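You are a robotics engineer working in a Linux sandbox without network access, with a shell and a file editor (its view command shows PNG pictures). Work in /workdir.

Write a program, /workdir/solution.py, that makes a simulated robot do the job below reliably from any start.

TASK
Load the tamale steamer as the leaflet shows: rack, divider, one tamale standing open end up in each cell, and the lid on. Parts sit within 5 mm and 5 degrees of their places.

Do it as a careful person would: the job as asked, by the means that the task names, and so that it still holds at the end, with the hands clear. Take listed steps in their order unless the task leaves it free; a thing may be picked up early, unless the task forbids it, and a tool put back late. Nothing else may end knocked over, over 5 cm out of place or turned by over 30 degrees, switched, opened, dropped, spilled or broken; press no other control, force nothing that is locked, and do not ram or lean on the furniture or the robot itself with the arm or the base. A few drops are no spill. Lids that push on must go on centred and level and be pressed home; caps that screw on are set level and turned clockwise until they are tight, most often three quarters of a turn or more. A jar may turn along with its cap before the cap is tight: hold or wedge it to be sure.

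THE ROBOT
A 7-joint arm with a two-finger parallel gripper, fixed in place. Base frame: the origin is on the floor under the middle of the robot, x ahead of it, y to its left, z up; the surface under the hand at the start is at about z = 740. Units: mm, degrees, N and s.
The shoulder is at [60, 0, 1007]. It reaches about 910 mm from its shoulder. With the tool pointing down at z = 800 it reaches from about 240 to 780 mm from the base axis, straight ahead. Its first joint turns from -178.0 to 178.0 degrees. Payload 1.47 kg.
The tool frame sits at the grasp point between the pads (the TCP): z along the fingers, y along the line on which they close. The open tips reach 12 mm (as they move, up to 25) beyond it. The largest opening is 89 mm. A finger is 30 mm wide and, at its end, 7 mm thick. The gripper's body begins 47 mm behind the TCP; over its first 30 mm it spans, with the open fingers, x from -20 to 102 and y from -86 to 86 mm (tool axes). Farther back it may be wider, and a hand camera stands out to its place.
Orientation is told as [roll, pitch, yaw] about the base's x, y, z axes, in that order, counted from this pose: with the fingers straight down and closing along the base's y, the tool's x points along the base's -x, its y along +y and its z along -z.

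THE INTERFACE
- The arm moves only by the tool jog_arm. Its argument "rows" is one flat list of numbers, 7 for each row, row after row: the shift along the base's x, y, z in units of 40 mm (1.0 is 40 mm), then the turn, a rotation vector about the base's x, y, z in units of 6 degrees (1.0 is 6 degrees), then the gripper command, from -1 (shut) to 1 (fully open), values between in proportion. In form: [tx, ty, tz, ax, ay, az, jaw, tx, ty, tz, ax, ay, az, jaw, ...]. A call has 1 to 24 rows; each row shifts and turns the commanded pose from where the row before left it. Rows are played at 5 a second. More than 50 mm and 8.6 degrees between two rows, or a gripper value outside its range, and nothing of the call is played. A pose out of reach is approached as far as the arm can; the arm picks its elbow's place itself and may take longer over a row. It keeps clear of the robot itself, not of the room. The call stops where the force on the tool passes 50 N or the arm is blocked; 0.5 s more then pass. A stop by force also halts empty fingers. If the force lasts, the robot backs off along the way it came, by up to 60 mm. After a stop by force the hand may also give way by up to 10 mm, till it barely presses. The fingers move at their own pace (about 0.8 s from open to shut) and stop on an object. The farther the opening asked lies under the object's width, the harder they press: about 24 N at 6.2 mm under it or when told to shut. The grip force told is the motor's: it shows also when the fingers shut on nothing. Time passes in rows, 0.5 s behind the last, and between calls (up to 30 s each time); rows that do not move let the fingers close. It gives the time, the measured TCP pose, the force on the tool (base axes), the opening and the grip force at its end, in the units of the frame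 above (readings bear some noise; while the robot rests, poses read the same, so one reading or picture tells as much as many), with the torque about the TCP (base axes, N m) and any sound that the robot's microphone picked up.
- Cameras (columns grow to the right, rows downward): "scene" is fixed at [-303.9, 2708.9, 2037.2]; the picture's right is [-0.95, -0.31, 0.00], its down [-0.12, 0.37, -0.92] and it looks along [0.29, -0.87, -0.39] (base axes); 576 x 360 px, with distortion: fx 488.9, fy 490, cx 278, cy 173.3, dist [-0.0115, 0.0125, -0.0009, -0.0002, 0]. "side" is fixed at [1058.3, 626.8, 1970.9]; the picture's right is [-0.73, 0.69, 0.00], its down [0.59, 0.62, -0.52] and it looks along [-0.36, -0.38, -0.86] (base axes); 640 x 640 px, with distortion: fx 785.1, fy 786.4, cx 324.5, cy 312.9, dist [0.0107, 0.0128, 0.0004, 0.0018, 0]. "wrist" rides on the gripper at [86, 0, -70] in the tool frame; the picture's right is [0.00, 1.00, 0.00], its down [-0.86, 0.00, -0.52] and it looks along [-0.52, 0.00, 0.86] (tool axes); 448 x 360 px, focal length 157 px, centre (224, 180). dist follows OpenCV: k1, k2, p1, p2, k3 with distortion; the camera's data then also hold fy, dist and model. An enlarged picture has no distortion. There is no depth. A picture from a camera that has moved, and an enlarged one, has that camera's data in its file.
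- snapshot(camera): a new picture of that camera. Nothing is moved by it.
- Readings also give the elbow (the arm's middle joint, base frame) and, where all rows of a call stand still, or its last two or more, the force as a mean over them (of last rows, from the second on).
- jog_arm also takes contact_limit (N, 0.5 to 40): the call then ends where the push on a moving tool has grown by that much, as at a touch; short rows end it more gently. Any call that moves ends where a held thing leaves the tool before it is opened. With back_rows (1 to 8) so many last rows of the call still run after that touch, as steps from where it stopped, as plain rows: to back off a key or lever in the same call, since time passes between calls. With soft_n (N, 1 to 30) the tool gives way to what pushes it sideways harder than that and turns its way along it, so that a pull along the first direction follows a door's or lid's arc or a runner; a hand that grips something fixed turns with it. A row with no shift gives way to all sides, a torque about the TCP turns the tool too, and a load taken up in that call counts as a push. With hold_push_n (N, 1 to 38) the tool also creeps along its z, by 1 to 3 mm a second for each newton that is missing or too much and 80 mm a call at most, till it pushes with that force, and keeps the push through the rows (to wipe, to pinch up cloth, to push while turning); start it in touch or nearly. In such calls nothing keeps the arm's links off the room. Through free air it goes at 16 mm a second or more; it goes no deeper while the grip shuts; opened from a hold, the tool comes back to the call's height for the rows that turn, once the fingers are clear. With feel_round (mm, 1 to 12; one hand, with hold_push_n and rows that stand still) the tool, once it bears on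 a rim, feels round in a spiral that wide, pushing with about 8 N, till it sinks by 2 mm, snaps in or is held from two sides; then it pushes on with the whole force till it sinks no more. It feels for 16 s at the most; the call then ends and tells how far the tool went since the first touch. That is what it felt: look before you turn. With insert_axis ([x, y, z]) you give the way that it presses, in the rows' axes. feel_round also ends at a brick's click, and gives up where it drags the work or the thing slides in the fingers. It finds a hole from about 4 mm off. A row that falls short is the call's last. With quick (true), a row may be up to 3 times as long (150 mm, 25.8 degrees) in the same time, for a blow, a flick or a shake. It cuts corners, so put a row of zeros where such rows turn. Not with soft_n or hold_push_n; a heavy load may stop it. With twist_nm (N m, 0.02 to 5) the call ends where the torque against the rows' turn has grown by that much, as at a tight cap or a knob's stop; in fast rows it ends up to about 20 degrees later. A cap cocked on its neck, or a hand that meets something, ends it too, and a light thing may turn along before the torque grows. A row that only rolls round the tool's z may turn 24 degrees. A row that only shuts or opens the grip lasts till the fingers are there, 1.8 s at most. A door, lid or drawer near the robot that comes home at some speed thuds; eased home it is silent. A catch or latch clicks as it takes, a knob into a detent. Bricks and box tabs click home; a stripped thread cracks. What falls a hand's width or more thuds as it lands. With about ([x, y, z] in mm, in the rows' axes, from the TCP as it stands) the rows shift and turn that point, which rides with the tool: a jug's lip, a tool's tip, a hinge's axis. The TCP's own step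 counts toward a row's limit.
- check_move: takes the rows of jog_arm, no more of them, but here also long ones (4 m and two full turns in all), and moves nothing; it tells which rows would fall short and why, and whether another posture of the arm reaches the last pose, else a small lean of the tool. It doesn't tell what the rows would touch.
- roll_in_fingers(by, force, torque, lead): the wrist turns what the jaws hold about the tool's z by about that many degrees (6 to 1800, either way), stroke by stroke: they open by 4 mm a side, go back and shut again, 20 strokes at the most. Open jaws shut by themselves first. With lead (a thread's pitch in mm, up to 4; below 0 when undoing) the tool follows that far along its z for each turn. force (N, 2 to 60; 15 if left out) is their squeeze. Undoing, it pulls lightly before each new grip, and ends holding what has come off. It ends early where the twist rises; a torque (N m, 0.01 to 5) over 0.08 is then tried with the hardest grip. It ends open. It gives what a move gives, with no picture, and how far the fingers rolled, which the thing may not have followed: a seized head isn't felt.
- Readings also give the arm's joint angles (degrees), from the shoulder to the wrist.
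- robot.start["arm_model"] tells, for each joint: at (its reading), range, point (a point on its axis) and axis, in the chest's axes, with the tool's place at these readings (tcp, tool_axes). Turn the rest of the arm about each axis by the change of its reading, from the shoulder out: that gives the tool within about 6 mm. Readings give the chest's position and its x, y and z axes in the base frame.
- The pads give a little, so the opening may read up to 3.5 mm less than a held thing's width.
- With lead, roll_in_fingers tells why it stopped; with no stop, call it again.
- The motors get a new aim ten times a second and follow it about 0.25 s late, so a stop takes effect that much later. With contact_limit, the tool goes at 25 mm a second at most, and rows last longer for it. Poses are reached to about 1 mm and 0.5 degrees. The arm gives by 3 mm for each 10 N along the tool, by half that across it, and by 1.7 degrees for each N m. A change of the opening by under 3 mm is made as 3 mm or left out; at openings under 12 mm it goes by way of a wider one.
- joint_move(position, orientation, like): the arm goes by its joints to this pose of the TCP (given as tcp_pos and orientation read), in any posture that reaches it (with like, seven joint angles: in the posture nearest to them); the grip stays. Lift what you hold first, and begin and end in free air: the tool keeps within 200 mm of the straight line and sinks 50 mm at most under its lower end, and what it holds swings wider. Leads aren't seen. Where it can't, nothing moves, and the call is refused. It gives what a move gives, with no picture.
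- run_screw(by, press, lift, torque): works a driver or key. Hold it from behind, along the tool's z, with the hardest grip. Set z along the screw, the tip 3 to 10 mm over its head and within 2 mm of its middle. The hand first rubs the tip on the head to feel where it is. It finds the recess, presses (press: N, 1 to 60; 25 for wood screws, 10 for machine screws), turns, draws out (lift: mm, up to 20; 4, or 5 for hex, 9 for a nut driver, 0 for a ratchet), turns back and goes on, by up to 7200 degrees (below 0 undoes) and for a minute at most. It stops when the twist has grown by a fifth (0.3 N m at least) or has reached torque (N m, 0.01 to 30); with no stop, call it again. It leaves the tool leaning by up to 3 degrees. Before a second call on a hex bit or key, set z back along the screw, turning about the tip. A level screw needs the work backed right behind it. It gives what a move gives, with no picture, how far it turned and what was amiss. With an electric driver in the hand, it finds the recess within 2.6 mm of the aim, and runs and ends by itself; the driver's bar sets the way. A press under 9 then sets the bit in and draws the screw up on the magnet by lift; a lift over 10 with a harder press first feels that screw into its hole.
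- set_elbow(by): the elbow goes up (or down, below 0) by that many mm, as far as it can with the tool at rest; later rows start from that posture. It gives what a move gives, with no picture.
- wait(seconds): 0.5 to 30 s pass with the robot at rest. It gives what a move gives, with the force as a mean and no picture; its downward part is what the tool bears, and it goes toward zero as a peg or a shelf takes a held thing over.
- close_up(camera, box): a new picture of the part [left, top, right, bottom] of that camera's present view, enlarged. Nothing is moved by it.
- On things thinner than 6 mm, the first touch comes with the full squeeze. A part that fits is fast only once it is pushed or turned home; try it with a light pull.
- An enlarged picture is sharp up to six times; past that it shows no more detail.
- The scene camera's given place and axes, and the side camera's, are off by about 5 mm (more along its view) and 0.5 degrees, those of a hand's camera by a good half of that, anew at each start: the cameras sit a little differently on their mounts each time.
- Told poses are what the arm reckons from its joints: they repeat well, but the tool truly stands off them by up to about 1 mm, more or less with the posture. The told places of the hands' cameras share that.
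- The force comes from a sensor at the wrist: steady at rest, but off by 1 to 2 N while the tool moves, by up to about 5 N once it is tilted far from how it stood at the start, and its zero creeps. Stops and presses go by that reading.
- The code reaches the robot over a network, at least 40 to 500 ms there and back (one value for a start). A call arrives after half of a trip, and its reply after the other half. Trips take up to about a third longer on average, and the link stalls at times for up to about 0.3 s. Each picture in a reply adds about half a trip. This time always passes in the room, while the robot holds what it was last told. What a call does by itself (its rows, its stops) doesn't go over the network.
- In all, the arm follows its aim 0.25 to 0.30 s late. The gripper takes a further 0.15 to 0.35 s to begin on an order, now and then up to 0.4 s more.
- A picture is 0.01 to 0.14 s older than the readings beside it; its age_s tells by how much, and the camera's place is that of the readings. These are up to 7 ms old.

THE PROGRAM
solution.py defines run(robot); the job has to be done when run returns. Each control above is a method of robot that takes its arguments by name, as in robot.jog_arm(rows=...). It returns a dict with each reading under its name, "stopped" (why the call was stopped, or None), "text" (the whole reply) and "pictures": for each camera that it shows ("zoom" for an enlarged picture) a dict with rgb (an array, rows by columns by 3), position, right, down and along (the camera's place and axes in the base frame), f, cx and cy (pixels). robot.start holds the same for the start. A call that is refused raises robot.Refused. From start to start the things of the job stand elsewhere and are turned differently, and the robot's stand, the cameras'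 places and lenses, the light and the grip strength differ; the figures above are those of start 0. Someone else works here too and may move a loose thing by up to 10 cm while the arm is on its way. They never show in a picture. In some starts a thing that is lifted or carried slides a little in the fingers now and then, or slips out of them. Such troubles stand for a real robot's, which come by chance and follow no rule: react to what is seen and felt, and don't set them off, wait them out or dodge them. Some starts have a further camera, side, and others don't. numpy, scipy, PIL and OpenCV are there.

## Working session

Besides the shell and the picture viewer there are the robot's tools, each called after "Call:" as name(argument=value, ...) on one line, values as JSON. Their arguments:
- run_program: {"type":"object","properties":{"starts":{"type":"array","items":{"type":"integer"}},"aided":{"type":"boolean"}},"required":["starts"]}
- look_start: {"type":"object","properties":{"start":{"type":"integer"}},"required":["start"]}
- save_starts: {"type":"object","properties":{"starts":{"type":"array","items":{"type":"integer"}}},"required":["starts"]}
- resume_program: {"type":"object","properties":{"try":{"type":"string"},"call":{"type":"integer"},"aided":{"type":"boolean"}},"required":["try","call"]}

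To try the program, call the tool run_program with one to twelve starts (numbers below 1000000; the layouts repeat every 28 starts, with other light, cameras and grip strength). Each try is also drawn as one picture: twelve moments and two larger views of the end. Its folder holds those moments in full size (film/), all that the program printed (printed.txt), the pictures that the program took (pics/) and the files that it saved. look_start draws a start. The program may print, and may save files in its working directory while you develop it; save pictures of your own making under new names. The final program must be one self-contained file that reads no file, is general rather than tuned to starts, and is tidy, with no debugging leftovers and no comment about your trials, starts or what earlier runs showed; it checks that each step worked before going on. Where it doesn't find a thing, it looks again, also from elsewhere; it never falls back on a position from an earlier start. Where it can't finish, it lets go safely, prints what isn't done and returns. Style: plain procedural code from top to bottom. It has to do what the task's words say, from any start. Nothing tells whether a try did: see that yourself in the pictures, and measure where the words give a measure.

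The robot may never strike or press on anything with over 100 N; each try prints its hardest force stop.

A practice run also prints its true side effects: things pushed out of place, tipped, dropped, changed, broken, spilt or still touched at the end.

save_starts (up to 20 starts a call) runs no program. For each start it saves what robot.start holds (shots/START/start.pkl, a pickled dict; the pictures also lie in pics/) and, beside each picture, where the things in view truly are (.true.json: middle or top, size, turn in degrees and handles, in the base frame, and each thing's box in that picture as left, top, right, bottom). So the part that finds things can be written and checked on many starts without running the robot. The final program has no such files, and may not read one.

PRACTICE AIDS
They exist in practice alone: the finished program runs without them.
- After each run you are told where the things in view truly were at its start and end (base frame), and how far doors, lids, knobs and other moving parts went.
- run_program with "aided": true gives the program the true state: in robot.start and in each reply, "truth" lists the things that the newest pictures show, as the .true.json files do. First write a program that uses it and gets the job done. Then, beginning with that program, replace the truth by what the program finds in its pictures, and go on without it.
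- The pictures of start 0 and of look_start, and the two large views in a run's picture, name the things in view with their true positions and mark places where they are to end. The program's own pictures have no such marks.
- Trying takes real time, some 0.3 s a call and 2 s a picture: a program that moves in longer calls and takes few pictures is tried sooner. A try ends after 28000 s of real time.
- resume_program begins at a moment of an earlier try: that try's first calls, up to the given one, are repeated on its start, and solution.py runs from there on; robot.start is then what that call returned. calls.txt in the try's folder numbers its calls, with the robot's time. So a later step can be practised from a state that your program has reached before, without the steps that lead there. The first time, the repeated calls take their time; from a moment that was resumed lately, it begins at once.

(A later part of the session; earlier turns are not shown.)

```bash
cd /workdir && cat src/30_shapes.py src/40_vision.py
```

```text
# ---------------------------------------------------------------- outlines
# An outline is a stack of short pieces (n x 2 x 3) in the thing's own frame, as seen from an eye.

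def loop(points):
    return np.stack([points, np.roll(points, -1, 0)], 1)


def line(start, end, count):
    points = np.linspace(start, end, count + 1)
    return np.stack([points[:-1], points[1:]], 1)


def rod(start, end, radius, eye, count):
    """The two edges of a round bar."""
    axis = np.subtract(end, start) / np.linalg.norm(np.subtract(end, start))
    across = np.cross(axis, eye - start)
    distance = np.linalg.norm(across)
    if distance < 2 * radius:
        return np.zeros((0, 2, 3))
    near = radius / distance
    return np.vstack([line(start, end, count)
                      + near * (near * np.cross(across, axis) + side * np.sqrt(1 - near ** 2) * across)
                      for side in (-1, 1)])


def pot_outline(eye):
    parts = [loop(circle(radius, POT_HEIGHT, 72)) for radius in (POT_RADIUS, POT_BORE)]
    for side in (-1, 1):
        bar = [(side * HANDLE_REACH, y, HANDLE_HEIGHT) for y in (-20, 20)]
        parts.append(rod(*bar, HANDLE_RADIUS, eye, 6))
        for y in (-1, 1):
            arm = [(side * x, y * half, HANDLE_HEIGHT) for x, half in ((102, 32.5), (118, 28.6))]
            parts.append(rod(*arm, HANDLE_RADIUS, eye, 4))
    return np.vstack(parts)


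def rack_holes():
    return np.vstack([circle(radius, RACK_DECK, count) for radius, count in RACK_HOLE_RINGS])


def rack_outline(eye):
    spokes = circle(RACK_HOLE_RADIUS, 0, 3)
    hole = np.stack([spokes + np.cross([0, 0, side * 0.1], spokes) for side in (-1, 1)], 1)
    return np.vstack([loop(circle(RACK_RADIUS, RACK_DECK, 60)), (rack_holes()[:, None, None] + hole).reshape(-1, 2, 3),
                      rod((0, 0, 45), (0, 0, RACK_HEIGHT - 12), POST_RADIUS, eye, 10)])


def divider_outline(eye):
    parts = [loop(circle(radius, TUBE_HEIGHT, 20)) for radius in (TUBE_RADIUS, TUBE_BORE)]
    parts.append(rod((0, 0, VANE_HEIGHT + 5), (0, 0, TUBE_HEIGHT - 5), TUBE_RADIUS, eye, 4))
    for cell in range(CELLS):
        vane = turn("z", cell * CELL_ANGLE)
        edges = [line((22, y, VANE_HEIGHT), (VANE_RADIUS - 2, y, VANE_HEIGHT), 8) for y in (-VANE_HALF, VANE_HALF)]
        facing = eye @ vane[:3, 1]
        if abs(facing) > 0.12 * np.linalg.norm(eye):
            y = np.copysign(VANE_HALF, facing)
            edges += [line((VANE_RADIUS, 0, 5), (VANE_RADIUS, 0, VANE_HEIGHT - 5), 4),
                      line((45, y, 0), (VANE_RADIUS - 2, y, 0), 3)]
        parts.append(apply(vane, np.vstack(edges)))
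    return np.vstack(parts)


def lid_outline(eye):
    return np.vstack([loop(circle(LID_RADIUS, LID_EDGE, 60)), loop(circle(KNOB_RADIUS, KNOB_EDGE, 30))])


def board_outline(eye):
    corners = np.array([(1, 1, 1), (-1, 1, 1), (-1, -1, 1), (1, -1, 1)]) * (BOARD_HALF_X, BOARD_HALF_Y, BOARD_HEIGHT - 2)
    return np.vstack([line(start, end, 20) for start, end in loop(corners)])


def leaflet_outline(eye):
    foot = np.array([(0, -LEAFLET_HALF_WIDTH, 0), (0, LEAFLET_HALF_WIDTH, 0)])
    return np.vstack([line(*foot, 30), *(line(end, end + (LEAFLET_DEPTH, 0, LEAFLET_HEIGHT), 15) for end in foot)])


def oval(z, half_width, half_thickness, y=0.0):
    return circle(1, z, 36) * (half_width, half_thickness, 1) + (0, y, 0)


def tamale_outline(eye):
    """The husk's silhouette, the tie round it and the frayed rim. z runs to the open end and x along the width."""
    husk = np.vstack([oval(*section) for section in HUSK_SECTIONS])
    view = Rotation.align_vectors([[0, 0, 1]], [-eye])[0].apply(husk - eye)
    hull = loop(husk[ConvexHull(view[:, :2] / view[:, 2:]).vertices])
    hull = hull[hull[:, :, 2].min(1) < husk[-1, 2]]
    parts = [line(start, end, 1 + int(np.linalg.norm(end - start) / 4)) for start, end in hull]
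    ties = [loop(oval(TIE[0] + z, *TIE[1:])) for z in (-TIE_HALF, TIE_HALF)]
    rim = apply(turn("z", 90), circle(1, 0, len(RIM_HEIGHTS))) * np.outer(RIM_HALF_WIDTHS, (1, 0.672, 0))
    rim[:, 2] = RIM_HEIGHTS
    rims = [loop(rim * (width, thickness, 1)) for width, thickness in ((1.03, 1.045), (0.97, 0.955))]
    for pieces in ties + rims:
        sight = (eye - pieces[:, 0]) / np.linalg.norm(eye)
        outward = pieces[:, 0, :2] * (1, 2)
        facing = (outward * sight[:, :2]).sum(1) > 0.1 * np.linalg.norm(outward, axis=1)
        parts.append(pieces[facing | (pieces[:, 0, 2] > 0) & (sight[:, 2] > 0.15)])
    return np.vstack(parts)


OUTLINES = {"pot": pot_outline, "rack": rack_outline, "divider": divider_outline, "lid": lid_outline,
            "board": board_outline, "leaflet": leaflet_outline, "tamale": tamale_outline}


# ---------------------------------------------------------------- pictures

def camera_of(picture):
    camera = shift(*picture["position"])
    axes = np.transpose([picture[axis] for axis in ("right", "down", "along")])
    camera[:3, :3] = Rotation.from_matrix(axes).as_matrix()
    return {"camera": camera, "f": picture["f"], "centre": picture["cx"] + 1j * picture["cy"]}


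def project(view, points):
    """Pixels, as complex numbers, of points in the base frame."""
    local = (points - view["camera"][:3, 3]) @ view["camera"][:3, :3]
    return view["centre"] + view["f"] * (local[..., 0] + 1j * local[..., 1]) / np.maximum(local[..., 2], 1)


def point_at(view, pixel, z):
    """The point at height z that a pixel looks at."""
    slope = (pixel - view["centre"]) / view["f"]
    ray, eye = view["camera"][:3, :3] @ (slope.real, slope.imag, 1), view["camera"][:3, 3]
    return eye + ray * (z - eye[2]) / min(ray[2], -1e-3)


def sample(image, pixels):
    """The image's values at the pixels; zero outside it."""
    flat = pixels.reshape(-1, pixels.shape[-1])
    maps = flat.real.astype(np.float32), flat.imag.astype(np.float32)
    return cv2.remap(image, *maps, cv2.INTER_LINEAR).reshape(pixels.shape + image.shape[2:])


def cover(view, points, margin=2):
    """An image that is 1 within the hull of the points, widened by margin pixels, and 0 elsewhere."""
    pixels = project(view, points.reshape(-1, 3))
    corners = np.column_stack([pixels.real, pixels.imag]).round().clip(-2e4, 2e4).astype(np.int32)
    image = cv2.fillConvexPoly(np.zeros_like(view["free"]), cv2.convexHull(corners), 1)
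    return cv2.dilate(image, np.ones((2 * margin + 1, 2 * margin + 1)))


def masked(view, keep):
    return {**view, "free": view["free"] * keep, "layers": {}}


def read_view(world, picture):
    """Prepares a wrist picture: its camera, its edges, its yellowness and the part that the hand leaves free."""
    view = camera_of(picture)
    view["camera"] = nudge(view["camera"], world["mount"])
    rgb = picture["rgb"].astype(np.float32)
    shades = cv2.GaussianBlur(np.log(rgb + 25), (0, 0), 1.0)
    slopes = (cv2.Scharr(shades, -1, 1, 0) + 1j * cv2.Scharr(shades, -1, 0, 1)) / 32
    power, doubled = (np.abs(slopes) ** 2).mean(2), (slopes ** 2).mean(2)
    view["floor"] = 6 * np.percentile(power, 25) + 5e-5
    view["slopes"] = np.dstack([power, doubled.real, doubled.imag]).astype(np.float32)
    view["edges"] = (view["slopes"][..., 1:] / (power + view["floor"])[..., None]).astype(np.float32)
    red, green, blue = np.moveaxis(cv2.GaussianBlur(np.log(rgb + 10), (0, 0), 1.2), 2, 0)
    view["yellow"] = green - blue - 0.6 * np.abs(red - green)
    view["free"] = np.pad(np.ones(np.subtract(power.shape, 10), np.float32), 5)
    tip, half = tip_reach(world["opening"]), world["opening"] / 2
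    for side in (-1, 1):
        for levels in (((tip, half, half + 8), (tip - 12, half, half + 14), (tip - 40, half, half + 17)),
                       ((tip - 40, half, half + 20), (-60, 15, 85))):
            corners = np.array([(x, side * y, z) for x in (-16, 16) for z, *ys in levels for y in ys])
            view = masked(view, 1 - cover(view, apply(world["tool"], corners)))
    return view


def close_up(world, box):
    reply = world["robot"].close_up(camera="wrist", box=[int(round(edge)) for edge in box])
    return read_view(world, reply["pictures"]["zoom"])


def photograph(world, kind, pose, margin=14):
    """An enlarged wrist picture of a thing."""
    lens = {**world["lens"], "camera": world["tool"] @ world["lens"]["camera"]}
    pixels, size = project(lens, outline(lens, kind, pose)).ravel(), world["lens"]["size"]
    pixels = np.column_stack([pixels.real, pixels.imag]).clip(0, size)
    low, high = pixels.min(0) - margin, pixels.max(0) + margin
    extent = size * np.clip(((high - low) / size).max(), 1 / 5, 1)
    corner = np.clip((low + high - extent) / 2, 0, size - extent)
    return close_up(world, [*corner, *(corner + extent)])


# ---------------------------------------------------------------- fitting outlines to pictures

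def outline(view, kind, pose):
    """A thing's outline in the base frame, as the view's camera sees it."""
    return apply(pose, OUTLINES[kind]((inv(pose) @ view["camera"][:, 3])[:3]))


def pieces_in_view(view, pieces):
    """The middle pixel and the unit normal of each piece."""
    ends = project(view, pieces)
    way = ends[..., 1] - ends[..., 0]
    return ends.mean(-1), 1j * way / (np.abs(way) + 1e-6)


def agreement(view, pieces, offsets, blur):
    """For each offset of the pieces, the sum of the edge evidence along them and how many of them show."""
    if blur not in view["layers"]:
        edges = cv2.GaussianBlur(view["edges"], (0, 0), blur) if blur else view["edges"]
        view["layers"][blur] = np.dstack([edges * view["free"][..., None], view["free"]])
    sums = []
    for first in range(0, len(offsets), 500):
        middles, normals = pieces_in_view(view, pieces + offsets[first:first + 500, None, None])
        values, doubled = sample(view["layers"][blur], middles), normals ** 2
        sums.append([(values[..., 0] * doubled.real + values[..., 1] * doubled.imag).sum(1), values[..., 2].sum(1)])
    return np.hstack(sums)


def match(views, kind, pose, offsets=np.zeros((1, 3)), blur=0.0, most=400, from_above=False):
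    """How well a thing's outline fits the views, from 0 to 1, at each offset from a pose."""
    sums, count = 0, 0
    for view in views:
        pieces = outline({"camera": raised(pose, 1e4)} if from_above else view, kind, pose)
        pieces = pieces[np.linspace(0, len(pieces) - 1, min(most, len(pieces))).astype(int)]
        sums, count = sums + agreement(view, pieces, offsets, blur), max(count, len(pieces))
    return sums[0] / (sums[1] + 0.25 * count)


def edge_offsets(view, middles, normals, reach):
    """How many pixels along its normal each piece has its likeliest edge, and that edge's weight."""
    steps = np.linspace(-reach - 0.5, reach + 0.5, int(4 * reach) + 3)
    pixels = middles[:, None] + steps * normals[:, None]
    power, real, imag = np.moveaxis(sample(view["slopes"], pixels), -1, 0)
    aligned = real * (normals ** 2).real[:, None] + imag * (normals ** 2).imag[:, None]
    strength = np.sqrt(np.maximum(power + aligned, 0))
    before, middle, after = strength[:, :-2], strength[:, 1:-1], strength[:, 2:]
    weight = np.maximum(aligned / (power + 2 * view["floor"]), 0) ** 2 * (sample(view["free"], pixels) > 0.99)
    weight = weight[:, 1:-1] * (middle > before) * (middle >= after) * np.exp(-(steps[1:-1] / reach) ** 2)
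    peaks = steps[1:-1] + (steps[1] - steps[0]) * (after - before) / (2 * np.maximum(2 * middle - before - after, 1e-9))
    best = np.arange(len(weight)), weight.argmax(1)
    return peaks[best] * (weight[best] > 0), weight[best]


def refine(views, kind, pose, play, reaches=(6, 4, 3, 3, 2, 2, 1.5, 1.5)):
    """Draws a thing's outline onto the nearest edges. play tells how far each of nudge's six steps may be off."""
    gone = np.zeros(6)
    for reach in reaches:
        curvature, pull = 10 * np.eye(6), -10 * gone
        for view in views:
            pieces = outline(view, kind, pose)
            middles, normals = pieces_in_view(view, pieces)
            offsets, weights = edge_offsets(view, middles, normals, reach)
            changes = np.array([nudge(pose, step) @ inv(pose) for step in np.diag([0, *play])[:, 1:] / 100])
            moved = project(view, apply(changes, pieces.mean(1)))
            rates = (100 * (moved[1:] - moved[0]) / (normals + 1e-9)).real
            curvature, pull = curvature + rates * weights @ rates.T, pull + rates @ (weights * offsets)
        step = np.linalg.solve(curvature, pull)
        gone, pose = gone + step, nudge(pose, step * play)
    return pose


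def best_fit(views, kind, guesses, offsets, play, keep=3, blur=2.0):
    """Tries each guess at each offset and refines the best few. Returns the best pose and how well it fits."""
    scores = np.array([match(views, kind, guess, offsets, blur, 130) for guess in guesses])
    fits = [refine(views, kind, shift(*offsets[scores[k].argmax()]) @ guesses[k], play)
            for k in np.argsort(-scores.max(1))[:keep]]
    qualities = [match(views, kind, fit)[0] for fit in fits]
    return fits[np.argmax(qualities)], max(qualities)


def turned(pose, angles, axis="z"):
    return [pose @ turn(axis, angle) for angle in angles]
```

```bash
cd /workdir && cat src/50_finding.py
```

```text
# ---------------------------------------------------------------- finding things

# How far a thing may be off in nudge's six steps.
ON_LEVEL = np.array([8, 8, 0, 0, 0, 5.0])
NEARLY_LEVEL = np.array([8, 8, 1.5, 1, 1, 5.0])
ON_ITS_SIDE = np.array([8, 0.7, 8, 0.7, 5, 1.5])
ANY_WAY = np.array([6, 6, 6, 5, 5, 5.0])

# For the search of the whole table: the turns tried, the grid's step, the blur and the least fit that counts.
SWEEPS = {"pot": ([0], 6, 1.5, 0.5), "leaflet": (range(-30, 31, 5), 12, 3.0, 0.6),
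          "board": (range(-30, 31, 5), 12, 3.0, 0.5), "lid": ([0], 6, 1.5, 0.6), "rack": ([0], 6, 1.5, 0.2),
          "divider": (np.arange(7) * CELL_ANGLE / 7, 7, 1.5, 0.33)}


def tamales(world):
    return [name for name in world["things"] if kind_of(name) == "tamale"]


def in_pot(world, pose):
    return apart(pose, world["things"]["pot"]) < POT_RADIUS


def support_at(world, point):
    """The height of the board or the table under a point."""
    x, y, _ = apply(inv(world["things"]["board"]), point[None])[0]
    return TABLE_Z + BOARD_HEIGHT * (abs(x) < BOARD_HALF_X and abs(y) < BOARD_HALF_Y)


def seats(world, kind, cells=range(CELLS)):
    """The poses that the leaflet gives a part, with all the turns in which it looks the same."""
    pot, deck = world["things"]["pot"], POT_FLOOR + RACK_DECK
    if kind == "rack":
        return turned(raised(pot, POT_FLOOR), (0, 180))
    if kind == "divider":
        return turned(raised(pot, deck), 180 + np.arange(CELLS) * CELL_ANGLE)
    if kind == "lid":
        return turned(raised(pot, POT_HEIGHT - LID_LIP), range(0, 360, 15))
    return [pot @ turn("z", cell * CELL_ANGLE) @ upright(CELL_RADIUS, 0, deck + TAMALE_LENGTH / 2, yaw)
            for cell in cells for yaw in (0, 180)]


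def seated(world, name, cells=range(CELLS)):
    """Whether a part was last seen in its place."""
    kind, pose = kind_of(name), world["things"][name]
    if kind == "lid":
        pose = pose @ turn("z", heading(world["things"]["pot"][:, 0]) - heading(pose[:, 0]))
    misses = np.array([mismatch(pose, seat) for seat in seats(world, kind, cells)])
    return bool((misses < (3.5, 3.0)).all(1).any())


def within_rim(world, view):
    return masked(view, cover(view, apply(world["things"]["pot"], circle(POT_BORE, POT_HEIGHT, 36)), 0))


def sweep_table(views, kind):
    """Searches the whole table for an upright thing. Returns its pose, or None."""
    yaws, step, blur, least = SWEEPS[kind]
    places = grid(900, step) + SHOULDER + (0, 0, TABLE_Z)
    places = places[(places[:, 0] > 180) & (np.hypot(places[:, 0], places[:, 1]) > 260)]
    scores = np.array([match(views, kind, turn("z", yaw), places, blur, 56, from_above=True) for yaw in yaws])
    fits = []
    for _ in range(6):
        k, place = np.unravel_index(scores.argmax(), scores.shape)
        scores[:, np.linalg.norm(places - places[place], axis=1) < 35] = -1
        guesses = turned(upright(*places[place], yaws[k]), range(-60, 61, 4) if kind == "pot" else (-4, 0, 4))
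        play = ON_LEVEL if kind in ("pot", "board", "leaflet") else ANY_WAY
        fits.append(best_fit(views, kind, guesses, grid(1.5 * step, step / 3), play, keep=1, blur=1.0))
    pose, quality = max(fits, key=lambda fit: fit[1])
    return pose if quality > least else None


def view_from_above(world, pose, height, angles):
    """Takes the camera over a pose, with its side turned by the first of the angles that the arm can manage."""
    for angle in angles:
        for lean in (0, 10, 20, 30):
            side = upright(*pose[:3, 3], bearing(pose) + angle)
            tool = side @ shift(0, 0, height) @ hand_down(0, lean) @ shift(-50, 0, 0)
            if room(world, [tool], world["opening"])[0] > 25:
                return travel(world, tool)
    raise Mishap("the camera can't be brought over a thing")


def husk_in(world, view):
    """An image that is 1 where the view has the colour of a corn husk."""
    husk = (view["yellow"] > world["white"] + 0.22).astype(np.float32)
    return cv2.morphologyEx(husk, cv2.MORPH_CLOSE, np.ones((3, 3)))


def husk_share(world, views, pose):
    """How much of a tamale's picture has the husk's colour."""
    covers = [cover(view, outline(view, "tamale", pose), 0) * view["free"] for view in views]
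    husk = sum((area * husk_in(world, view)).sum() for area, view in zip(covers, views))
    return husk / (sum(area.sum() for area in covers) + 1)


def add_tamale(world, pose):
    world["seen"] += 1
    world["things"][f"tamale {world['seen']}"] = pose


def stray_husk(world, views, tried):
    """The view and the pixel of the thickest patch of husk that no known tamale explains, or None."""
    patches = []
    for view in views:
        left = husk_in(world, view) * view["free"]
        for name in ("leaflet", *tamales(world)):
            left *= 1 - cover(view, outline(view, kind_of(name), world["things"][name]))
        for point in tried:
            left *= 1 - cover(view, point + circle(45, 0, 12))
        depths = cv2.distanceTransform(left.astype(np.uint8), cv2.DIST_L2, 3)
        for row, column in zip(*np.nonzero((depths == cv2.dilate(depths, np.ones((9, 9)))) & (depths > 2))):
            point = point_at(view, column + 1j * row, TABLE_Z + 30)
            thickness = depths[row, column] * np.linalg.norm(point - view["camera"][:3, 3]) / view["f"]
            if thickness > 9 and point[0] > 180 and 200 < np.linalg.norm((point - SHOULDER)[:2]) < 900:
                patches.append((thickness, view, column + 1j * row))
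    return max(patches, key=lambda patch: patch[0])[1:] if patches else None


def find_flat_tamales(world, views):
    """Finds the tamales that lie flat on the board or on the table."""
    tried = []
    while len(tamales(world)) < CELLS and len(tried) < 25 and (patch := stray_husk(world, views, tried)):
        point = point_at(*patch, TABLE_Z + 30)
        point = point_at(*patch, support_at(world, point) + TAMALE_THICKNESS / 2)
        guesses = [lying(*point, yaw) for yaw in range(0, 360, 12)]
        pose, quality = best_fit(views, "tamale", guesses, grid(50, 4), ON_ITS_SIDE, blur=1.5)
        known = any(apart(pose, world["things"][name]) < 30 for name in tamales(world))
        if quality > 0.5 and husk_share(world, views, pose) > 0.85 and not known:
            add_tamale(world, pose)
        else:
            tried.append(point)


def find_stray_tamales(world, views):
    """Looks closely, from two sides, at each patch of husk that is left, for a tamale that lies in any way."""
    tried = []
    while len(tamales(world)) < CELLS and len(tried) < 4 and (patch := stray_husk(world, views, tried)):
        inside = in_pot(world, shift(*point_at(*patch, TABLE_Z + 125)))
        heights = TABLE_Z + (np.arange(85, 166, 10) if inside else np.arange(16, 77, 10))
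        spot = shift(*point_at(*patch, heights.mean()))
        close_views = []
        for side in (-1, 1):
            view_from_above(world, spot, 190, (80 * side, 50 * side, 20 * side))
            close_views.append(photograph(world, "lid", spot, margin=0))
        offsets = np.vstack([grid(49, 7) + point_at(*patch, z) - spot[:3, 3] for z in heights])
        guesses = [lying(*spot[:3, 3], yaw, pitch, roll) for pitch in (-30, -15, 0, 15, 30, 50, 70, 90)
                   for yaw in range(0, 360, 15) for roll in (0, 90)]
        pose, quality = best_fit(close_views, "tamale", guesses, offsets, ANY_WAY, keep=10, blur=3.0)
        guesses = [guess for end in turned(pose, (0, 180), "x") for guess in turned(end, range(0, 360, 20))]
        pose, quality = best_fit(close_views, "tamale", guesses, grid(6, 3), ANY_WAY, keep=6)
        known = any(mismatch(pose, world["things"][name])[0] < 22 for name in tamales(world))
        if quality > 0.3 and husk_share(world, close_views, pose) > 0.6 and not known:
            add_tamale(world, pose)
        else:
            tried.append(spot[:3, 3])


def move_pot(world, pose):
    """Takes note of the pot's pose, and of what is packed in it."""
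    for name in world["packed"]:
        world["things"][name] = pose @ inv(world["things"]["pot"]) @ world["things"][name]
    world["things"]["pot"] = pose


def look_into_pot(world):
    """Measures the pot from two sides and finds the tamales that stand in its cells. Returns the views."""
    views = []
    for side in (-1, 1):
        view_from_above(world, world["things"]["pot"], 270, (70 * side, 30 * side))
        views.append(photograph(world, "pot", world["things"]["pot"], margin=4))
    pose, quality = best_fit(views, "pot", turned(world["things"]["pot"], (-3, 0, 3)), grid(10, 2), ON_LEVEL)
    if quality < 0.45:
        raise Mishap("the pot is not where it was")
    for name in tamales(world):
        if in_pot(world, world["things"][name]):
            del world["things"][name]
    move_pot(world, pose)
    inner = [within_rim(world, view) for view in views]
    for cell in range(CELLS if "divider" in world["packed"] else 0):
        guesses = [guess for seat in seats(world, "tamale", [cell]) for guess in turned(seat, (-8, 0, 8))]
        pose, quality = best_fit(inner, "tamale", guesses, grid(8, 1.5), ON_LEVEL, blur=1.0)
        if quality > 0.3 and husk_share(world, inner, pose) > 0.5:
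            add_tamale(world, pose)
    return inner


def survey(world):
    """Looks the table over and finds everything that is not packed. Each survey looks from other places."""
    reach, swing = ((470, 0), (400, 14), (540, -14))[world["surveys"] % 3]
    world["surveys"] += 1
    views = []
    for angle in (36, 3, -35):
        travel(world, shift(*SHOULDER) @ turn("z", angle + swing) @ shift(reach, 0, TABLE_Z + 450) @ hand_down(0, 15))
        views.append(close_up(world, np.tile(world["lens"]["size"], 2) * (0.138, 0, 0.862, 0.723)))
    found = {kind: sweep_table(views, kind) for kind in SWEEPS if kind not in world["packed"]}
    for kind, pose in found.items():
        if pose is None and kind not in world["things"]:
            raise Mishap(f"the {kind} is not to be seen")
        if pose is not None:
            move_pot(world, pose) if kind == "pot" else world["things"].update({kind: pose})
    for name in tamales(world):
        del world["things"][name]
    if world["white"] is None:
        deck = apply(world["things"]["rack"], circle(66, RACK_DECK, 24))
        shades = np.hstack([sample(view["yellow"], project(view, deck)) for view in views])
        world["white"] = np.median(shades[shades != 0])
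    find_flat_tamales(world, views)
    return views


def find_everything(world):
    views = survey(world)
    inner = look_into_pot(world)
    outer = [masked(view, 1 - cover(view, outline(view, "pot", world["things"]["pot"]))) for view in views]
    find_stray_tamales(world, inner + outer)


def calibrate(world):
    """Finds how the camera sits on the hand from the rack's holes, seen from several sides."""
    survey(world)
    rack, holes, views, fits = world["things"]["rack"], rack_holes(), [], []
    for yaw, lean in ((-90, 25), (-90, 0), (0, 0), (90, 0), (90, 25)):
        tool = upright(*rack[:3, 3], bearing(rack) + yaw) @ shift(-lean, 0, 215) @ hand_down(0, lean)
        if room(world, [tool], world["opening"])[0] > 20:
            travel(world, tool)
            views.append(photograph(world, "rack", rack))
            rack = inspect(world, "rack", rack, views[-1])
            fits.append(rack)
    seen = [project(view, apply(fit, holes)) for view, fit in zip(views, fits)]

    def errors(values):
        points = apply(nudge(rack, values[6:]), holes)
        misses = np.hstack([project({**view, "camera": nudge(view["camera"], values[:6])}, points) - pixels
                            for view, pixels in zip(views, seen)])
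        height = points[:, 2].mean() - TABLE_Z - RACK_DECK
        return np.r_[misses.real, misses.imag, values[:3], 10 * values[3:6], 3 * height]

    if len(views) < 3 or np.std((result := least_squares(errors, np.zeros(12))).fun) > 1.2:
        raise Mishap("the views of the rack don't agree")
    world["mount"] = result.x[:6]


def inspect(world, name, pose, view=None):
    """Measures, from close by, a thing that should be at about this pose."""
    kind = kind_of(name)
    view = view or photograph(world, kind, pose)
    if kind != "lid" and in_pot(world, pose):
        view = within_rim(world, view)
    if kind == "tamale":
        axis = "z" if tilt(pose) < 45 else "y" if abs(pose[2, 1]) > 0.7 else "x"
        ends = turned(pose, (0, 180), axis) if 60 < tilt(pose) < 120 else [pose]
        guesses = [guess for end in ends for side in turned(end, (0, 180)) for guess in turned(side, (-6, 0, 6), axis)]
        play = ON_LEVEL if tilt(pose) < 3 else ON_ITS_SIDE if abs(pose[2, 1]) > 0.995 else ANY_WAY / 2
        pose, quality = best_fit([view], kind, guesses, grid(10, 1.5), play)
        quality *= husk_share(world, [view], pose) > 0.5
    else:
        pose, quality = best_fit([view], kind, turned(pose, (-4, 0, 4)), grid(14, 2), NEARLY_LEVEL)
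        if kind != "lid":
            angles = np.arange(-90, 90, 1.5) if kind == "rack" else np.arange(-25, 26, 2.5)
            pose, quality = best_fit([view], kind, turned(pose, angles), grid(2, 1), NEARLY_LEVEL)
    if quality < CLOSE_FITS[kind]:
        raise Mishap(f"the {kind} is not where it should be")
    return pose


CLOSE_FITS = {"rack": 0.3, "divider": 0.25, "lid": 0.3, "tamale": 0.2}


def inspect_grip(world):
    """Measures how the carried thing sits in the fingers."""
    kind, tool, pose = kind_of(world["held"]), world["tool"], world["tool"] @ world["grip"]
    view = photograph(world, kind, pose)
    pads = tool @ shift(0, 0, 12)
    guesses = [swung @ inv(pads) @ pose for swung in turned(pads, range(-15, 16, 3), "y")]
    across = world["grip"][1, :3] ** 2
    play = np.r_[5 - 4.5 * across, 1 + 3 * across] if kind == "tamale" else ANY_WAY / 2
    pose, quality = best_fit([view], kind, guesses, grid(14, 2, (tool[:3, 0], tool[:3, 2])), play, keep=4)
    if quality < CLOSE_FITS[kind]:
        raise Mishap(f"the {kind} is not in the fingers as it should be")
    world["grip"] = inv(tool) @ pose


def inspect_pot(world):
    """Makes sure, with a thing held over it, that the pot is still in its place."""
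    kind, pot = kind_of(world["held"]), world["things"]["pot"]
    view = photograph(world, "pot", pot, margin=4)
    if kind != "divider":
        view = masked(view, 1 - cover(view, outline(view, kind, world["tool"] @ world["grip"]), 3))
    pose = best_fit([view], "pot", [pot], grid(6, 1.5), ON_LEVEL * (1, 1, 1, 1, 1, 0))[0]
    evidence, showing = agreement(view, outline(view, "pot", pose), np.zeros((1, 3)), 0.0)[:, 0]
    if showing > 10 and (evidence < 0.3 * showing or apart(pose, pot) > 4):
        raise Mishap("the pot is not where it was")
```

```bash
cd /workdir && cat src/60_job.py
```

```text
# ---------------------------------------------------------------- planning a move

# For the steel parts: the height of the fingertips on the post, tube or knob, and its width.
HOLDS = {"rack": (118, 2 * POST_RADIUS), "divider": (79, 2 * TUBE_RADIUS), "lid": (31, 2 * KNOB_RADIUS)}


def part_grasps(kind):
    """Tool poses in a steel part's frame, in groups from the most upright on."""
    return [[shift(0, 0, HOLDS[kind][0] + 15 * np.sin(np.radians(lean))) @ hand_down(yaw, lean) @ shift(0, 0, -25)
             for yaw in range(0, 360, 15)] for lean in range(0, 41, 5)]


def end_grasps():
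    """Tool poses in a tamale's frame that take its open end by the flat sides."""
    return [[shift(0, 0, 32) @ hand_down(yaw, side * lean) @ shift(0, 0, -13) for yaw in (0, 180) for side in (-1, 1)]
            for lean in (0, 10, 20)]


def side_grasps(leans):
    """Tool poses in a tamale's frame that take it by the middle; up to 90 they lean from its open end."""
    return [[shift(0, 0, 3) @ hand_down(yaw, lean) @ shift(0, 0, -14.5) for yaw in range(0, 360, 90)] for lean in leans]


def width_in(kind, grasp):
    """The width of a thing between the fingers."""
    if kind == "tamale":
        return TAMALE_WIDTH if abs(grasp[0, 1]) > 0.7 else TAMALE_THICKNESS
    return HOLDS[kind][1]


def backed_off(tools, distance):
    """Tool poses moved as nearly upwards as is possible between their own fingers."""
    tools = np.array(tools)
    way = (0, 0, 1) - tools[..., :3, 1] * tools[..., 2:3, 1]
    tools[..., :3, 3] += distance * way / np.maximum(np.linalg.norm(way, axis=-1, keepdims=True), 0.5)
    return tools


def headroom(world, kind, pose):
    """How far a thing is lifted from a pose to be clear of its neighbours, or of the pot's rim."""
    spheres = load_spheres(kind)
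    bottom = (apply(pose, spheres[:, :3])[:, 2] - spheres[:, 3]).min()
    return max(45, TABLE_Z + POT_HEIGHT + 20 - bottom) if in_pot(world, pose) else 50


def hand_room(world, name, tools, width, height):
    """The clearance of the barely open hand at each tool pose and on its way up from there."""
    gaps = room(world, tools, width + 5.5, [name])
    for distance in (height, height / 2):
        left = gaps > 0
        gaps[left] = np.minimum(gaps[left], room(world, backed_off(tools[left], distance), width + 5.5, [name]))
    return gaps


def plan(world, name, grasp_groups, goals, merits, margin):
    """The best grasp, from the first group that allows any, and the goal to go with it; None if there is none."""
    kind, pose, goals = kind_of(name), world["things"][name], np.array(goals)
    for grasps in grasp_groups if len(goals) else []:
        options = []
        for grasp in grasps:
            if (pose @ grasp)[2, 2] > -0.5:
                continue
            width = width_in(kind, grasp)
            (gap,) = hand_room(world, name, (pose @ grasp)[None], width, max(80, headroom(world, kind, pose)))
            if gap < 1:
                continue
            gaps = hand_room(world, name, goals @ grasp, width, max(90, headroom(world, kind, goals[0])))
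            wrists = np.abs(inverse(world["arm"], [pose @ grasp, *goals @ grasp])[0][:, 6])
            scores = min(gap, 8) + np.minimum(gaps, 3 * margin) + merits - 0.02 * wrists[0] - 0.04 * wrists[1:]
            options += [(score, grasp, goal) for score, goal in zip(scores[gaps > margin], goals[gaps > margin])]
        if options:
            return max(options, key=lambda option: option[0])[1:]
    return None


def free_on_board(world, name, poses, margin):
    """Those of the poses in which a tamale is well clear of the other things, and its gaps there."""
    spheres, poses = load_spheres("tamale"), np.array(poses)
    gaps = gap_to_things(world, apply(poses, spheres[:, :3]), spheres[:, 3], (name, "board", "table"))
    return poses[gaps > margin], gaps[gaps > margin]


def plan_standing_up(world, name):
    """A tamale is stood up on the board, where it can then be taken from above."""
    board, steps = world["things"]["board"], range(-120, 121, 40)
    goals, gaps = free_on_board(world, name, [board @ upright(x, y, BOARD_HEIGHT + TAMALE_LENGTH / 2, yaw)
                                              for x in steps for y in steps for yaw in range(0, 360, 20)], 20)
    next_gaps = [hand_room(world, name, goals @ grasp, 55, 80) for grasp in end_grasps()[0][::2]]
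    gaps = np.minimum(gaps, np.maximum(*next_gaps))
    merits = np.minimum(gaps, 35) - 0.03 * np.linalg.norm(goals[:, :2, 3] - world["things"][name][:2, 3], axis=1)
    return plan(world, name, side_grasps((70, 75, 80, 85, 90)), goals[gaps > 10], merits[gaps > 10], 12)


def plan_laying_down(world, name):
    """A tamale that can't be stood up as it lies is laid on the board, within easy reach, open end away."""
    board, height = world["things"]["board"], BOARD_HEIGHT + TAMALE_THICKNESS / 2
    for rolls, rise in (((0, 180), 0), ((90, 270), 7)):
        goals, gaps = free_on_board(world, name, [board @ lying(x, y, height + rise, yaw, 0, roll) for roll in rolls
                                                  for x in range(-90, 91, 20) for y in range(-120, 121, 20)
                                                  for yaw in (0, 25)], 14)
        reaches = np.linalg.norm(goals[:, :2, 3] - SHOULDER[:2], axis=1)
        leans = (80, 90, 70, 100, 110, -90, -80, -100, -70, -110, 55, 125)
        if choice := plan(world, name, side_grasps(leans), goals, np.minimum(gaps, 30) - np.abs(reaches - 520) / 10, 4):
            return choice
    return None


def plan_tamale(world, name):
    """An upright tamale goes into the first free cell, or is set right in its own; any other is stood up first."""
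    pose = world["things"][name]
    if tilt(pose) > 35:
        return plan_standing_up(world, name) or plan_laying_down(world, name)
    others = [world["things"][other] for other in tamales(world) if other != name]
    free = [cell for cell in range(CELLS) if all(apart(seats(world, "tamale", [cell])[0], other) > 35 for other in others)]
    own = [cell for cell in free if apart(seats(world, "tamale", [cell])[0], pose) < 25]
    return plan(world, name, end_grasps(), seats(world, "tamale", (own + free)[:1]), np.array([8, 0]), 1)


def plan_move(world, name):
    kind = kind_of(name)
    if kind == "tamale":
        return plan_tamale(world, name)
    return plan(world, name, part_grasps(kind), seats(world, kind), 0, 3)


# ---------------------------------------------------------------- handling

def best_opening(world, name, tool, width):
    """The opening that leaves the fingers most room between a thing and its neighbours."""
    return max((width + extra for extra in (30, 22, 15, 10, 5.5)),
               key=lambda opening: min((opening - width) / 2, room(world, [tool], opening, [name])[0]))


def pinch_gently(world, width):
    """Closes on a tamale just firmly enough to carry it: a hard grip would crush it."""
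    opening, squeeze = world["opening"], world["squeeze"][width]
    for _ in range(4):
        set_opening(world, width - squeeze)
        if 2.8 < world["grip force"] < 8.5:
            world["squeeze"][width] = squeeze
            return
        squeeze += np.clip((5 - world["grip force"]) / 2.5, -2, 1.2)
        set_opening(world, opening)
    raise Mishap("the tamale can't be gripped gently")


def pick_up(world, name, grasp):
    kind, pose = kind_of(name), world["things"][name]
    tool, width = pose @ grasp, width_in(kind, grasp)
    opening = best_opening(world, name, tool, width)
    travel(world, backed_off(tool, 80))
    set_opening(world, opening)
    if jog(world, tool, 8, contact_limit=3):
        raise Mishap(f"the fingers touched something on their way to the {kind}")
    if apart(inspect(world, name, pose), pose) > 5:
        raise Mishap(f"the {kind} has moved")
    if kind == "tamale":
        pinch_gently(world, width)
    else:
        set_opening(world, 0)
        if abs(world["opening"] - width + 1) > 3:
            set_opening(world, opening)
            raise Mishap(f"the fingers missed the {kind}")
    world.update(held=name, grip=inv(grasp), home=world["things"].pop(name))
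    if jog(world, raised(world["aim"], headroom(world, kind, pose)), 15):
        raise Mishap(f"the {kind} caught on something")


def lower(world, goal):
    """Lowers the carried thing until it is borne. Returns how far above the goal it came to rest."""
    tool = goal @ inv(world["grip"])
    touch = {"tamale": 2.5, "rack": 4, "divider": 8, "lid": 6}[kind_of(world["held"])]
    if not jog(world, raised(tool, 7), 8, contact_limit=touch):
        jog(world, raised(tool, -7), 1.2, contact_limit=touch)
    return world["tool"][2, 3] - tool[2, 3]


def let_go(world, goal):
    name, width = world["held"], width_in(kind_of(world["held"]), inv(world["grip"]))
    world["things"][name], world["held"] = goal, None
    set_opening(world, best_opening(world, name, world["tool"], width))
    if jog(world, backed_off(world["tool"], 90), 15):
        raise Mishap("the hand caught on something")


def put_down(world, goal):
    kind = kind_of(world["held"])
    above = raised(goal, headroom(world, kind, goal))
    travel(world, above @ inv(world["grip"]))
    for _ in range(3):
        inspect_grip(world)
        if in_pot(world, goal):
            inspect_pot(world)
        travel(world, above @ inv(world["grip"]))
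        if lower(world, goal) < 4.5:
            return let_go(world, goal)
        jog(world, above @ inv(world["grip"]), 15)
    raise Mishap(f"the {kind} doesn't go down into its place")


def move(world, name, choice):
    """Looks at a thing from close by, takes it where the plan says, and measures it if it is then in the pot."""
    travel(world, backed_off(world["things"][name] @ choice[0], 80))
    world["things"][name] = inspect(world, name, world["things"][name])
    if not (choice := plan_move(world, name)):
        raise Mishap(f"the {kind_of(name)} can't be taken as it lies")
    grasp, goal = choice
    pick_up(world, name, grasp)
    put_down(world, goal)
    if in_pot(world, goal):
        world["things"][name] = inspect(world, name, goal)


def back_off(world):
    """After a mishap: returns what is held to where it came from, and takes the hand clear."""
    if world["held"]:
        jog(world, raised(world["tool"], 15), 15)
        try:
            put_down(world, world["home"])
        except Mishap:
            if world["held"]:
                jog(world, raised(world["tool"], -250), 5, contact_limit=4)
                let_go(world, world["tool"] @ world["grip"])
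    jog(world, backed_off(world["tool"], np.clip(TABLE_Z + 260 - world["tool"][2, 3], 0, 150)), 20)
    set_opening(world, FULL_OPENING)


# ---------------------------------------------------------------- the job

def fit_part(world, name):
    """Puts the rack, the divider or the lid in its place."""
    for _ in range(3):
        if not (choice := plan_move(world, name)):
            raise Mishap(f"the {name} can't be taken as it lies")
        move(world, name, choice)
        if seated(world, name):
            world["packed"].append(name)
            return
    raise Mishap(f"the {name} doesn't sit right")


def fill_cells(world):
    """Stands a tamale in each cell. Strays go first, then the one that is upright, then the nearest."""
    for _ in range(4 * CELLS):
        if sum(seated(world, name) for name in tamales(world)) == CELLS:
            look_into_pot(world)
            if sum(seated(world, name) for name in tamales(world)) == CELLS:
                return
        poses = {name: world["things"][name] for name in tamales(world) if not seated(world, name)}
        for name in sorted(poses, key=lambda name: (not in_pot(world, poses[name]), -round(poses[name][2, 3] / 25),
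                                                    np.linalg.norm(poses[name][:2, 3]))):
            if choice := plan_move(world, name):
                move(world, name, choice)
                break
        else:
            raise Mishap("no tamale is left that can be taken" if poses else "a tamale is missing")
        if len(tamales(world)) < CELLS:
            find_everything(world)
    raise Mishap("the tamales don't stay in their places")


def persist(world, step, *arguments, tries=6):
    """Does a step; after each mishap it backs off, finds everything anew and goes on from there."""
    for attempt in range(tries):
        try:
            if attempt and step not in (calibrate, find_everything):
                find_everything(world)
            return step(world, *arguments)
        except (Mishap, world["robot"].Refused) as mishap:
            print(f"Mishap: {mishap}.")
            back_off(world)
    raise Mishap("it went wrong too often")


def run(robot):
    world = {"robot": robot, "arm": read_arm_model(robot.start), "things": {}, "packed": [], "held": None, "jaw": 1.0,
             "mount": np.zeros(6), "white": None, "seen": 0, "surveys": 0,
             "squeeze": {TAMALE_WIDTH: 4.0, TAMALE_THICKNESS: 3.5}}
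    note(world, robot.start)
    picture = robot.start["pictures"]["wrist"]
    world["lens"] = {**camera_of(picture), "size": np.array(picture["rgb"].shape[1::-1])}
    world["lens"]["camera"] = inv(world["tool"]) @ world["lens"]["camera"]
    left = ["rack", "divider", "tamales", "lid"]
    try:
        jog(world, raised(world["tool"], max(0, TABLE_Z + 360 - world["tool"][2, 3])))
        persist(world, calibrate)
        persist(world, find_everything)
        while left:
            if left[0] == "tamales":
                persist(world, fill_cells, tries=12)
            else:
                persist(world, fit_part, left[0])
            left.pop(0)
        jog(world, raised(world["tool"], 60))
        print("The steamer is loaded.")
    except (Mishap, robot.Refused) as mishap:
        print(f"Stopped, as {mishap}. Not done: {', '.join(left)}.")
```

```bash
cd /workdir && cat src/dev_tail.py dev.py mk.sh; cat /tmp/t.py; ls; ls tries 2>/dev/null | tail -30
```

```text
# ======================================================== development logging (not part of the final program)
import pickle, time, sys, traceback
_LOG=[]; _F=open('trace.txt','w'); _W={}
def _p(*a): print(*a,file=_F,flush=True)
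def _truth(truth):
    out={}; k=0
    for t in truth or []:
        x,y,z=t['centre']; yaw=t['yaw']; n=t['name'].split()[-1]; f=t['foot_top_z'][0]
        if n=='tamale': out[f'tamale {k}']=upright(x,y,z,yaw)@turn('x',-t['tilt']); k+=1
        elif n=='divider': out[n]=upright(x,y,f,yaw+180)@shift(-4.35,0,0)
        elif n in('pot','rack','lid'): out[n]=upright(x,y,f,yaw)
    return out
class _Proxy:
    def __init__(s,r): s.r=r; s.start=r.start; s.Refused=r.Refused; s.n=0; s.truth=None
    def __getattr__(s,name):
        def call(**k):
            s.n+=1
            try: r=getattr(s.r,name)(**k)
            except s.Refused as e: _p(s.n,name,'REFUSED',e); raise
            w=_W['w']; who=sys._getframe(1); chain=[]
            while who and len(chain)<3:
                if who.f_code.co_name not in('<lambda>','call','_wrapped','close_up','photograph'): chain.append(who.f_code.co_name)
                who=who.f_back
            if name=='close_up':
                s.truth=r.get('truth'); _LOG.append(dict(n=s.n,tag='<'.join(chain),pic=r['pictures']['zoom'],tool=w['tool'],w=w['opening'],truth=s.truth,held=w['held'],grip=w.get('grip'),things=dict(w['things']),mount=w['mount'],white=w['white'],packed=list(w['packed']),fits=[]))
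                _p(s.n,'PIC',len(_LOG)-1,_LOG[-1]['tag'])
            else:
                _p(s.n,f"{r['time_s']:.1f}",'<'.join(chain),r['tcp_pos'],r['orientation'],'F',r['wrist_force'],'w',r['grip_width'],r['finger_force'],f"cmd {(w['jaw']+1)*44.4:.1f}",'q',np.round(r['joint angles']).astype(int).tolist(),(r['stopped'] or '')[:60],*[l for l in r['text'].split('\n') if any(x in l for x in('heard','leant','slid'))])
            return r
        return call
_best_fit=best_fit
def best_fit(views,kind,*a,**k):
    t0=time.process_time(); pose,q=_best_fit(views,kind,*a,**k); who=sys._getframe(1).f_code.co_name; s=''
    T=[v for n,v in _truth(_W['w']['robot'].truth).items() if kind_of(n)==kind]
    if T:
        t=min(T,key=lambda v:np.linalg.norm(v[:3,3]-pose[:3,3])); ax=2 if tilt(t)>45 else 0
        per={'divider':CELL_ANGLE,'lid':1e-3}.get(kind,180 if ax==0 else 360)
        s=f"err {np.round(pose[:3,3]-t[:3,3],1).tolist()} yaw {wrap(heading(pose[:,ax])-heading(t[:,ax]),per):.1f} tilt {tilt(pose):.1f}/{tilt(t):.0f}"
    if who!='sweep_table' or q>SWEEPS[kind][3]*.8: _p('    fit',who,kind,f'q {q:.2f}',np.round(pose[:3,3],1).tolist(),s,f'{time.process_time()-t0:.1f}s')
    if _LOG: _LOG[-1]['fits'].append((who,kind,pose,q))
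    return pose,q
_plan_move=plan_move
def plan_move(world,name):
    t0=time.process_time(); c=_plan_move(world,name)
    _p('    plan',name,c and (np.round(c[1][:3,3]).tolist(),'tilt',round(tilt(c[1])),'lean',round(180-tilt(c[0]))),f'{time.process_time()-t0:.1f}s'); return c
_note=note
def note(world,reply,aim=None): _W['w']=world; return _note(world,reply,aim)
_back_off=back_off
def back_off(world): _p('MISHAP',sys.exc_info()[1]); return _back_off(world)
_run=run
def run(robot):
    try: _run(_Proxy(robot))
    except Exception: traceback.print_exc(file=sys.stdout)
    _p('mount',_W['w']['mount'].round(2),'white',_W['w']['white'],_W['w']['squeeze']); pickle.dump(_LOG,open('log.pkl','wb'))
import pickle, time, glob, sys
from PIL import Image
import numpy as np
np.set_printoptions(precision=2,suppress=True,linewidth=170)
for _f in sorted(glob.glob('/workdir/src/[0-9]*.py')): exec(compile(open(_f).read(),_f,'exec'))
inv=np.linalg.inv
def truth_things(truth):
    out={}; k=0
    for t in truth:
        x,y,z=t['centre']; yaw=t['yaw']; n=t['name'].split()[-1]; f=t['foot_top_z'][0]
        if n=='tamale': out[f'tamale {k}']=upright(x,y,z,yaw)@turn('x',-t['tilt']); k+=1
        elif n=='divider': out[n]=upright(x,y,f,yaw+180)@shift(-4.35,0,0)
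        elif n=='leaflet': out[n]=upright(x,y,f,yaw+90)@shift(-96.5,0,0)
        elif n=='board': out[n]=upright(x,y,f,yaw+90)
        elif n in('pot','rack','lid'): out[n]=upright(x,y,f,yaw)
    return out
def near(T,P): return min([v for k,v in T.items() if 'tamale' in k],key=lambda v:np.linalg.norm(v[:3,3]-P[:3,3]))
def load(run): return pickle.load(open(f'/workdir/runs/{run}/log.pkl','rb'))
def V(e,mount=None): return dict(read_view(dict(mount=e.get('mount',np.zeros(6)) if mount is None else mount,tool=e['tool'],opening=e['w']),e['pic']),rgb=e['pic']['rgb'])
def draw(view,items,sc=2,gamma=.7,mask=True):
    im=cv2.resize((255*(view['rgb']/255.)**gamma).astype(np.uint8),None,fx=sc,fy=sc,interpolation=cv2.INTER_CUBIC)
    if mask:
        for c in cv2.findContours(cv2.resize(view['free'],None,fx=sc,fy=sc).astype(np.uint8),cv2.RETR_LIST,cv2.CHAIN_APPROX_SIMPLE)[0]: cv2.polylines(im,[c],True,(255,0,255),1)
    for it in items:
        kind,pose=it[:2]; col=it[2] if len(it)>2 else (0,255,0)
        p=(project(view,outline(view,kind,pose))+.5+.5j)*sc-.5-.5j
        for a,b in p:
            a,b=a+(b-a)*.2,a+(b-a)*.8
            if max(abs(a),abs(b))<1e4: cv2.line(im,(int(a.real*16),int(a.imag*16)),(int(b.real*16),int(b.imag*16)),col,1,cv2.LINE_AA,4)
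    return im
def sheet(ims,n,out='/tmp/a.png',labels=None):
    h,w=ims[0].shape[:2]; ims=[cv2.resize(i,(w,h)) for i in ims]
    for i,l in zip(ims,labels or []): cv2.putText(i,str(l),(4,16),0,.5,(255,255,0),1)
    while len(ims)%n: ims.append(ims[0]*0)
    Image.fromarray(np.vstack([np.hstack(ims[i:i+n]) for i in range(0,len(ims),n)])).save(out)
def diff(A,B):
    D=inv(B)@A; return np.r_[D[:3,3],Rotation.from_matrix(D[:3,:3]).as_rotvec(degrees=True)]
def all_truth(run):
    T={}
    for e in load(run)[:4][::-1]: T.update({k:v for k,v in truth_things(e['truth']).items() if 'tamale' not in k})
    st=int(run.split('start')[1])%28
    for f in glob.glob(f'/workdir/shots/{st}/pics/*.true.json'):
        import json; j=json.load(open(f)); j=j if isinstance(j,list) else j.get('things',[])
        for k,v in truth_things([t for t in j if t['name'].split()[-1] in('board','leaflet')]).items(): T.setdefault(k,v)
    return T
RUNS=['009_start8','009_start1','010_start2']+[r.split('/')[-1] for r in sorted(glob.glob('/workdir/runs/011_*'))]
def cal_run(run):
    E=[e for e in load(run) if e['tag']=='rack']; views=[V(e) for e in E]; R=truth_things(E[0]['truth'])['rack']
    fits=[best_fit([v],'rack',[R@turn('z',a) for a in(-2,0,2)],grid(9,1.5),np.diag([5,5,5,1,1,3.]),keep=1,blur=1)[0] for v in views]
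    m,p,r=calibrate({},views,fits); return m,diff(p,R),r
def fit_consts(kind,names,groups,freedom,reaches=(4,3,2,2,1.5,1.5)):
    G=globals(); x=np.array([G[n] for n in names],float); x0=x.copy(); n=len(x)
    def setp(x): G.update(zip(names,x))
    for reach in reaches:
        A=np.eye(n)*.3; b=(x0-x)*.3; tot=[]
        for g in groups:
            setp(x); g[1]=refine(g[0],kind,g[1],freedom,(reach+2,reach)); H=np.zeros((n+len(freedom),)*2); H[n:,n:]=np.eye(len(freedom)); h=np.zeros(len(H))
            for v in g[0]:
                setp(x); pc=outline_from(v,kind,g[1]); m0,n0=pieces_in_view(v,apply(g[1],pc)); o,w=edge_offsets(v,m0,n0,reach); J=[]; tot.append([w.mean(),np.sqrt((w*o**2).sum()/(w.sum()+1e-9))])
                for i in range(n):
                    setp(x+.01*np.eye(n)[i]); m,_=pieces_in_view(v,apply(g[1],outline_from(v,kind,g[1]))); J.append(((m-m0)/n0).real/.01 if len(m)==len(m0) else 0*o)
                for f in freedom: J.append(((pieces_in_view(v,apply(nudge(g[1],f/100),pc))[0]-m0)/n0).real*100)
                J=np.array(J); H+=J*w@J.T; h+=J@(w*o)
            K=H[:n,n:]@inv(H[n:,n:]); A+=H[:n,:n]-K@H[n:,:n]; b+=h[:n]-K@h[n:]
        x=x+np.linalg.solve(A,b)
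    setp(x); print(kind,dict(zip(names,x.round(2).tolist())),np.mean(tot,0),np.sqrt(np.diag(inv(A))))
#!/bin/bash
cd /workdir; cat src/[0-9]*.py ${1:+$@} > solution.py; python3 -m py_compile solution.py && wc -l solution.py
exec(open('/workdir/dev.py').read())
_b=best_fit
for run in RUNS[int(sys.argv[1])::2]:
    E=[e for e in load(run) if e['tag']=='survey']; views=[V(e) for e in E]; t0=time.time()
    w=dict(things={k:sweep_table(views,k) for k in('pot','rack','board','leaflet')},seen=0); t1=time.time()
    deck = apply(w["things"]["rack"], circle(66, RACK_DECK, 24)); sh=np.hstack([sample(v["yellow"], project(v, deck)) for v in views]); w['white']=np.median(sh[sh!=0]); Q=[]
    def best_fit(*a,**k):
        p,q=_b(*a,**k); Q.append(f"{q:.2f}/{husk_share(w,views,p):.2f}"); return p,q
    find_flat_tamales(w,views); best_fit=_b; T={}
    for i,e in enumerate(E): T.update({f'{n} {i}':p for n,p in truth_things(e['truth']).items() if 'tamale' in n})
    d=np.array([diff(w['things'][n],near(T,w['things'][n])) for n in tamales(w)])
    print(run,f"white {w['white']:.2f}",len(d),np.abs(d).max(0).round(0),*Q,f'{t1-t0:.0f}s {time.time()-t1:.0f}s',stray_husk(w,views,[]) is not None)
__pycache__
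dev.py
fit_tamale.py
kin.py
lib0.py
m2.py
m3.py
m4.py
meas.py
mk.sh
pics
runs
shots
solution.py
src
src_old
start0
viz
```

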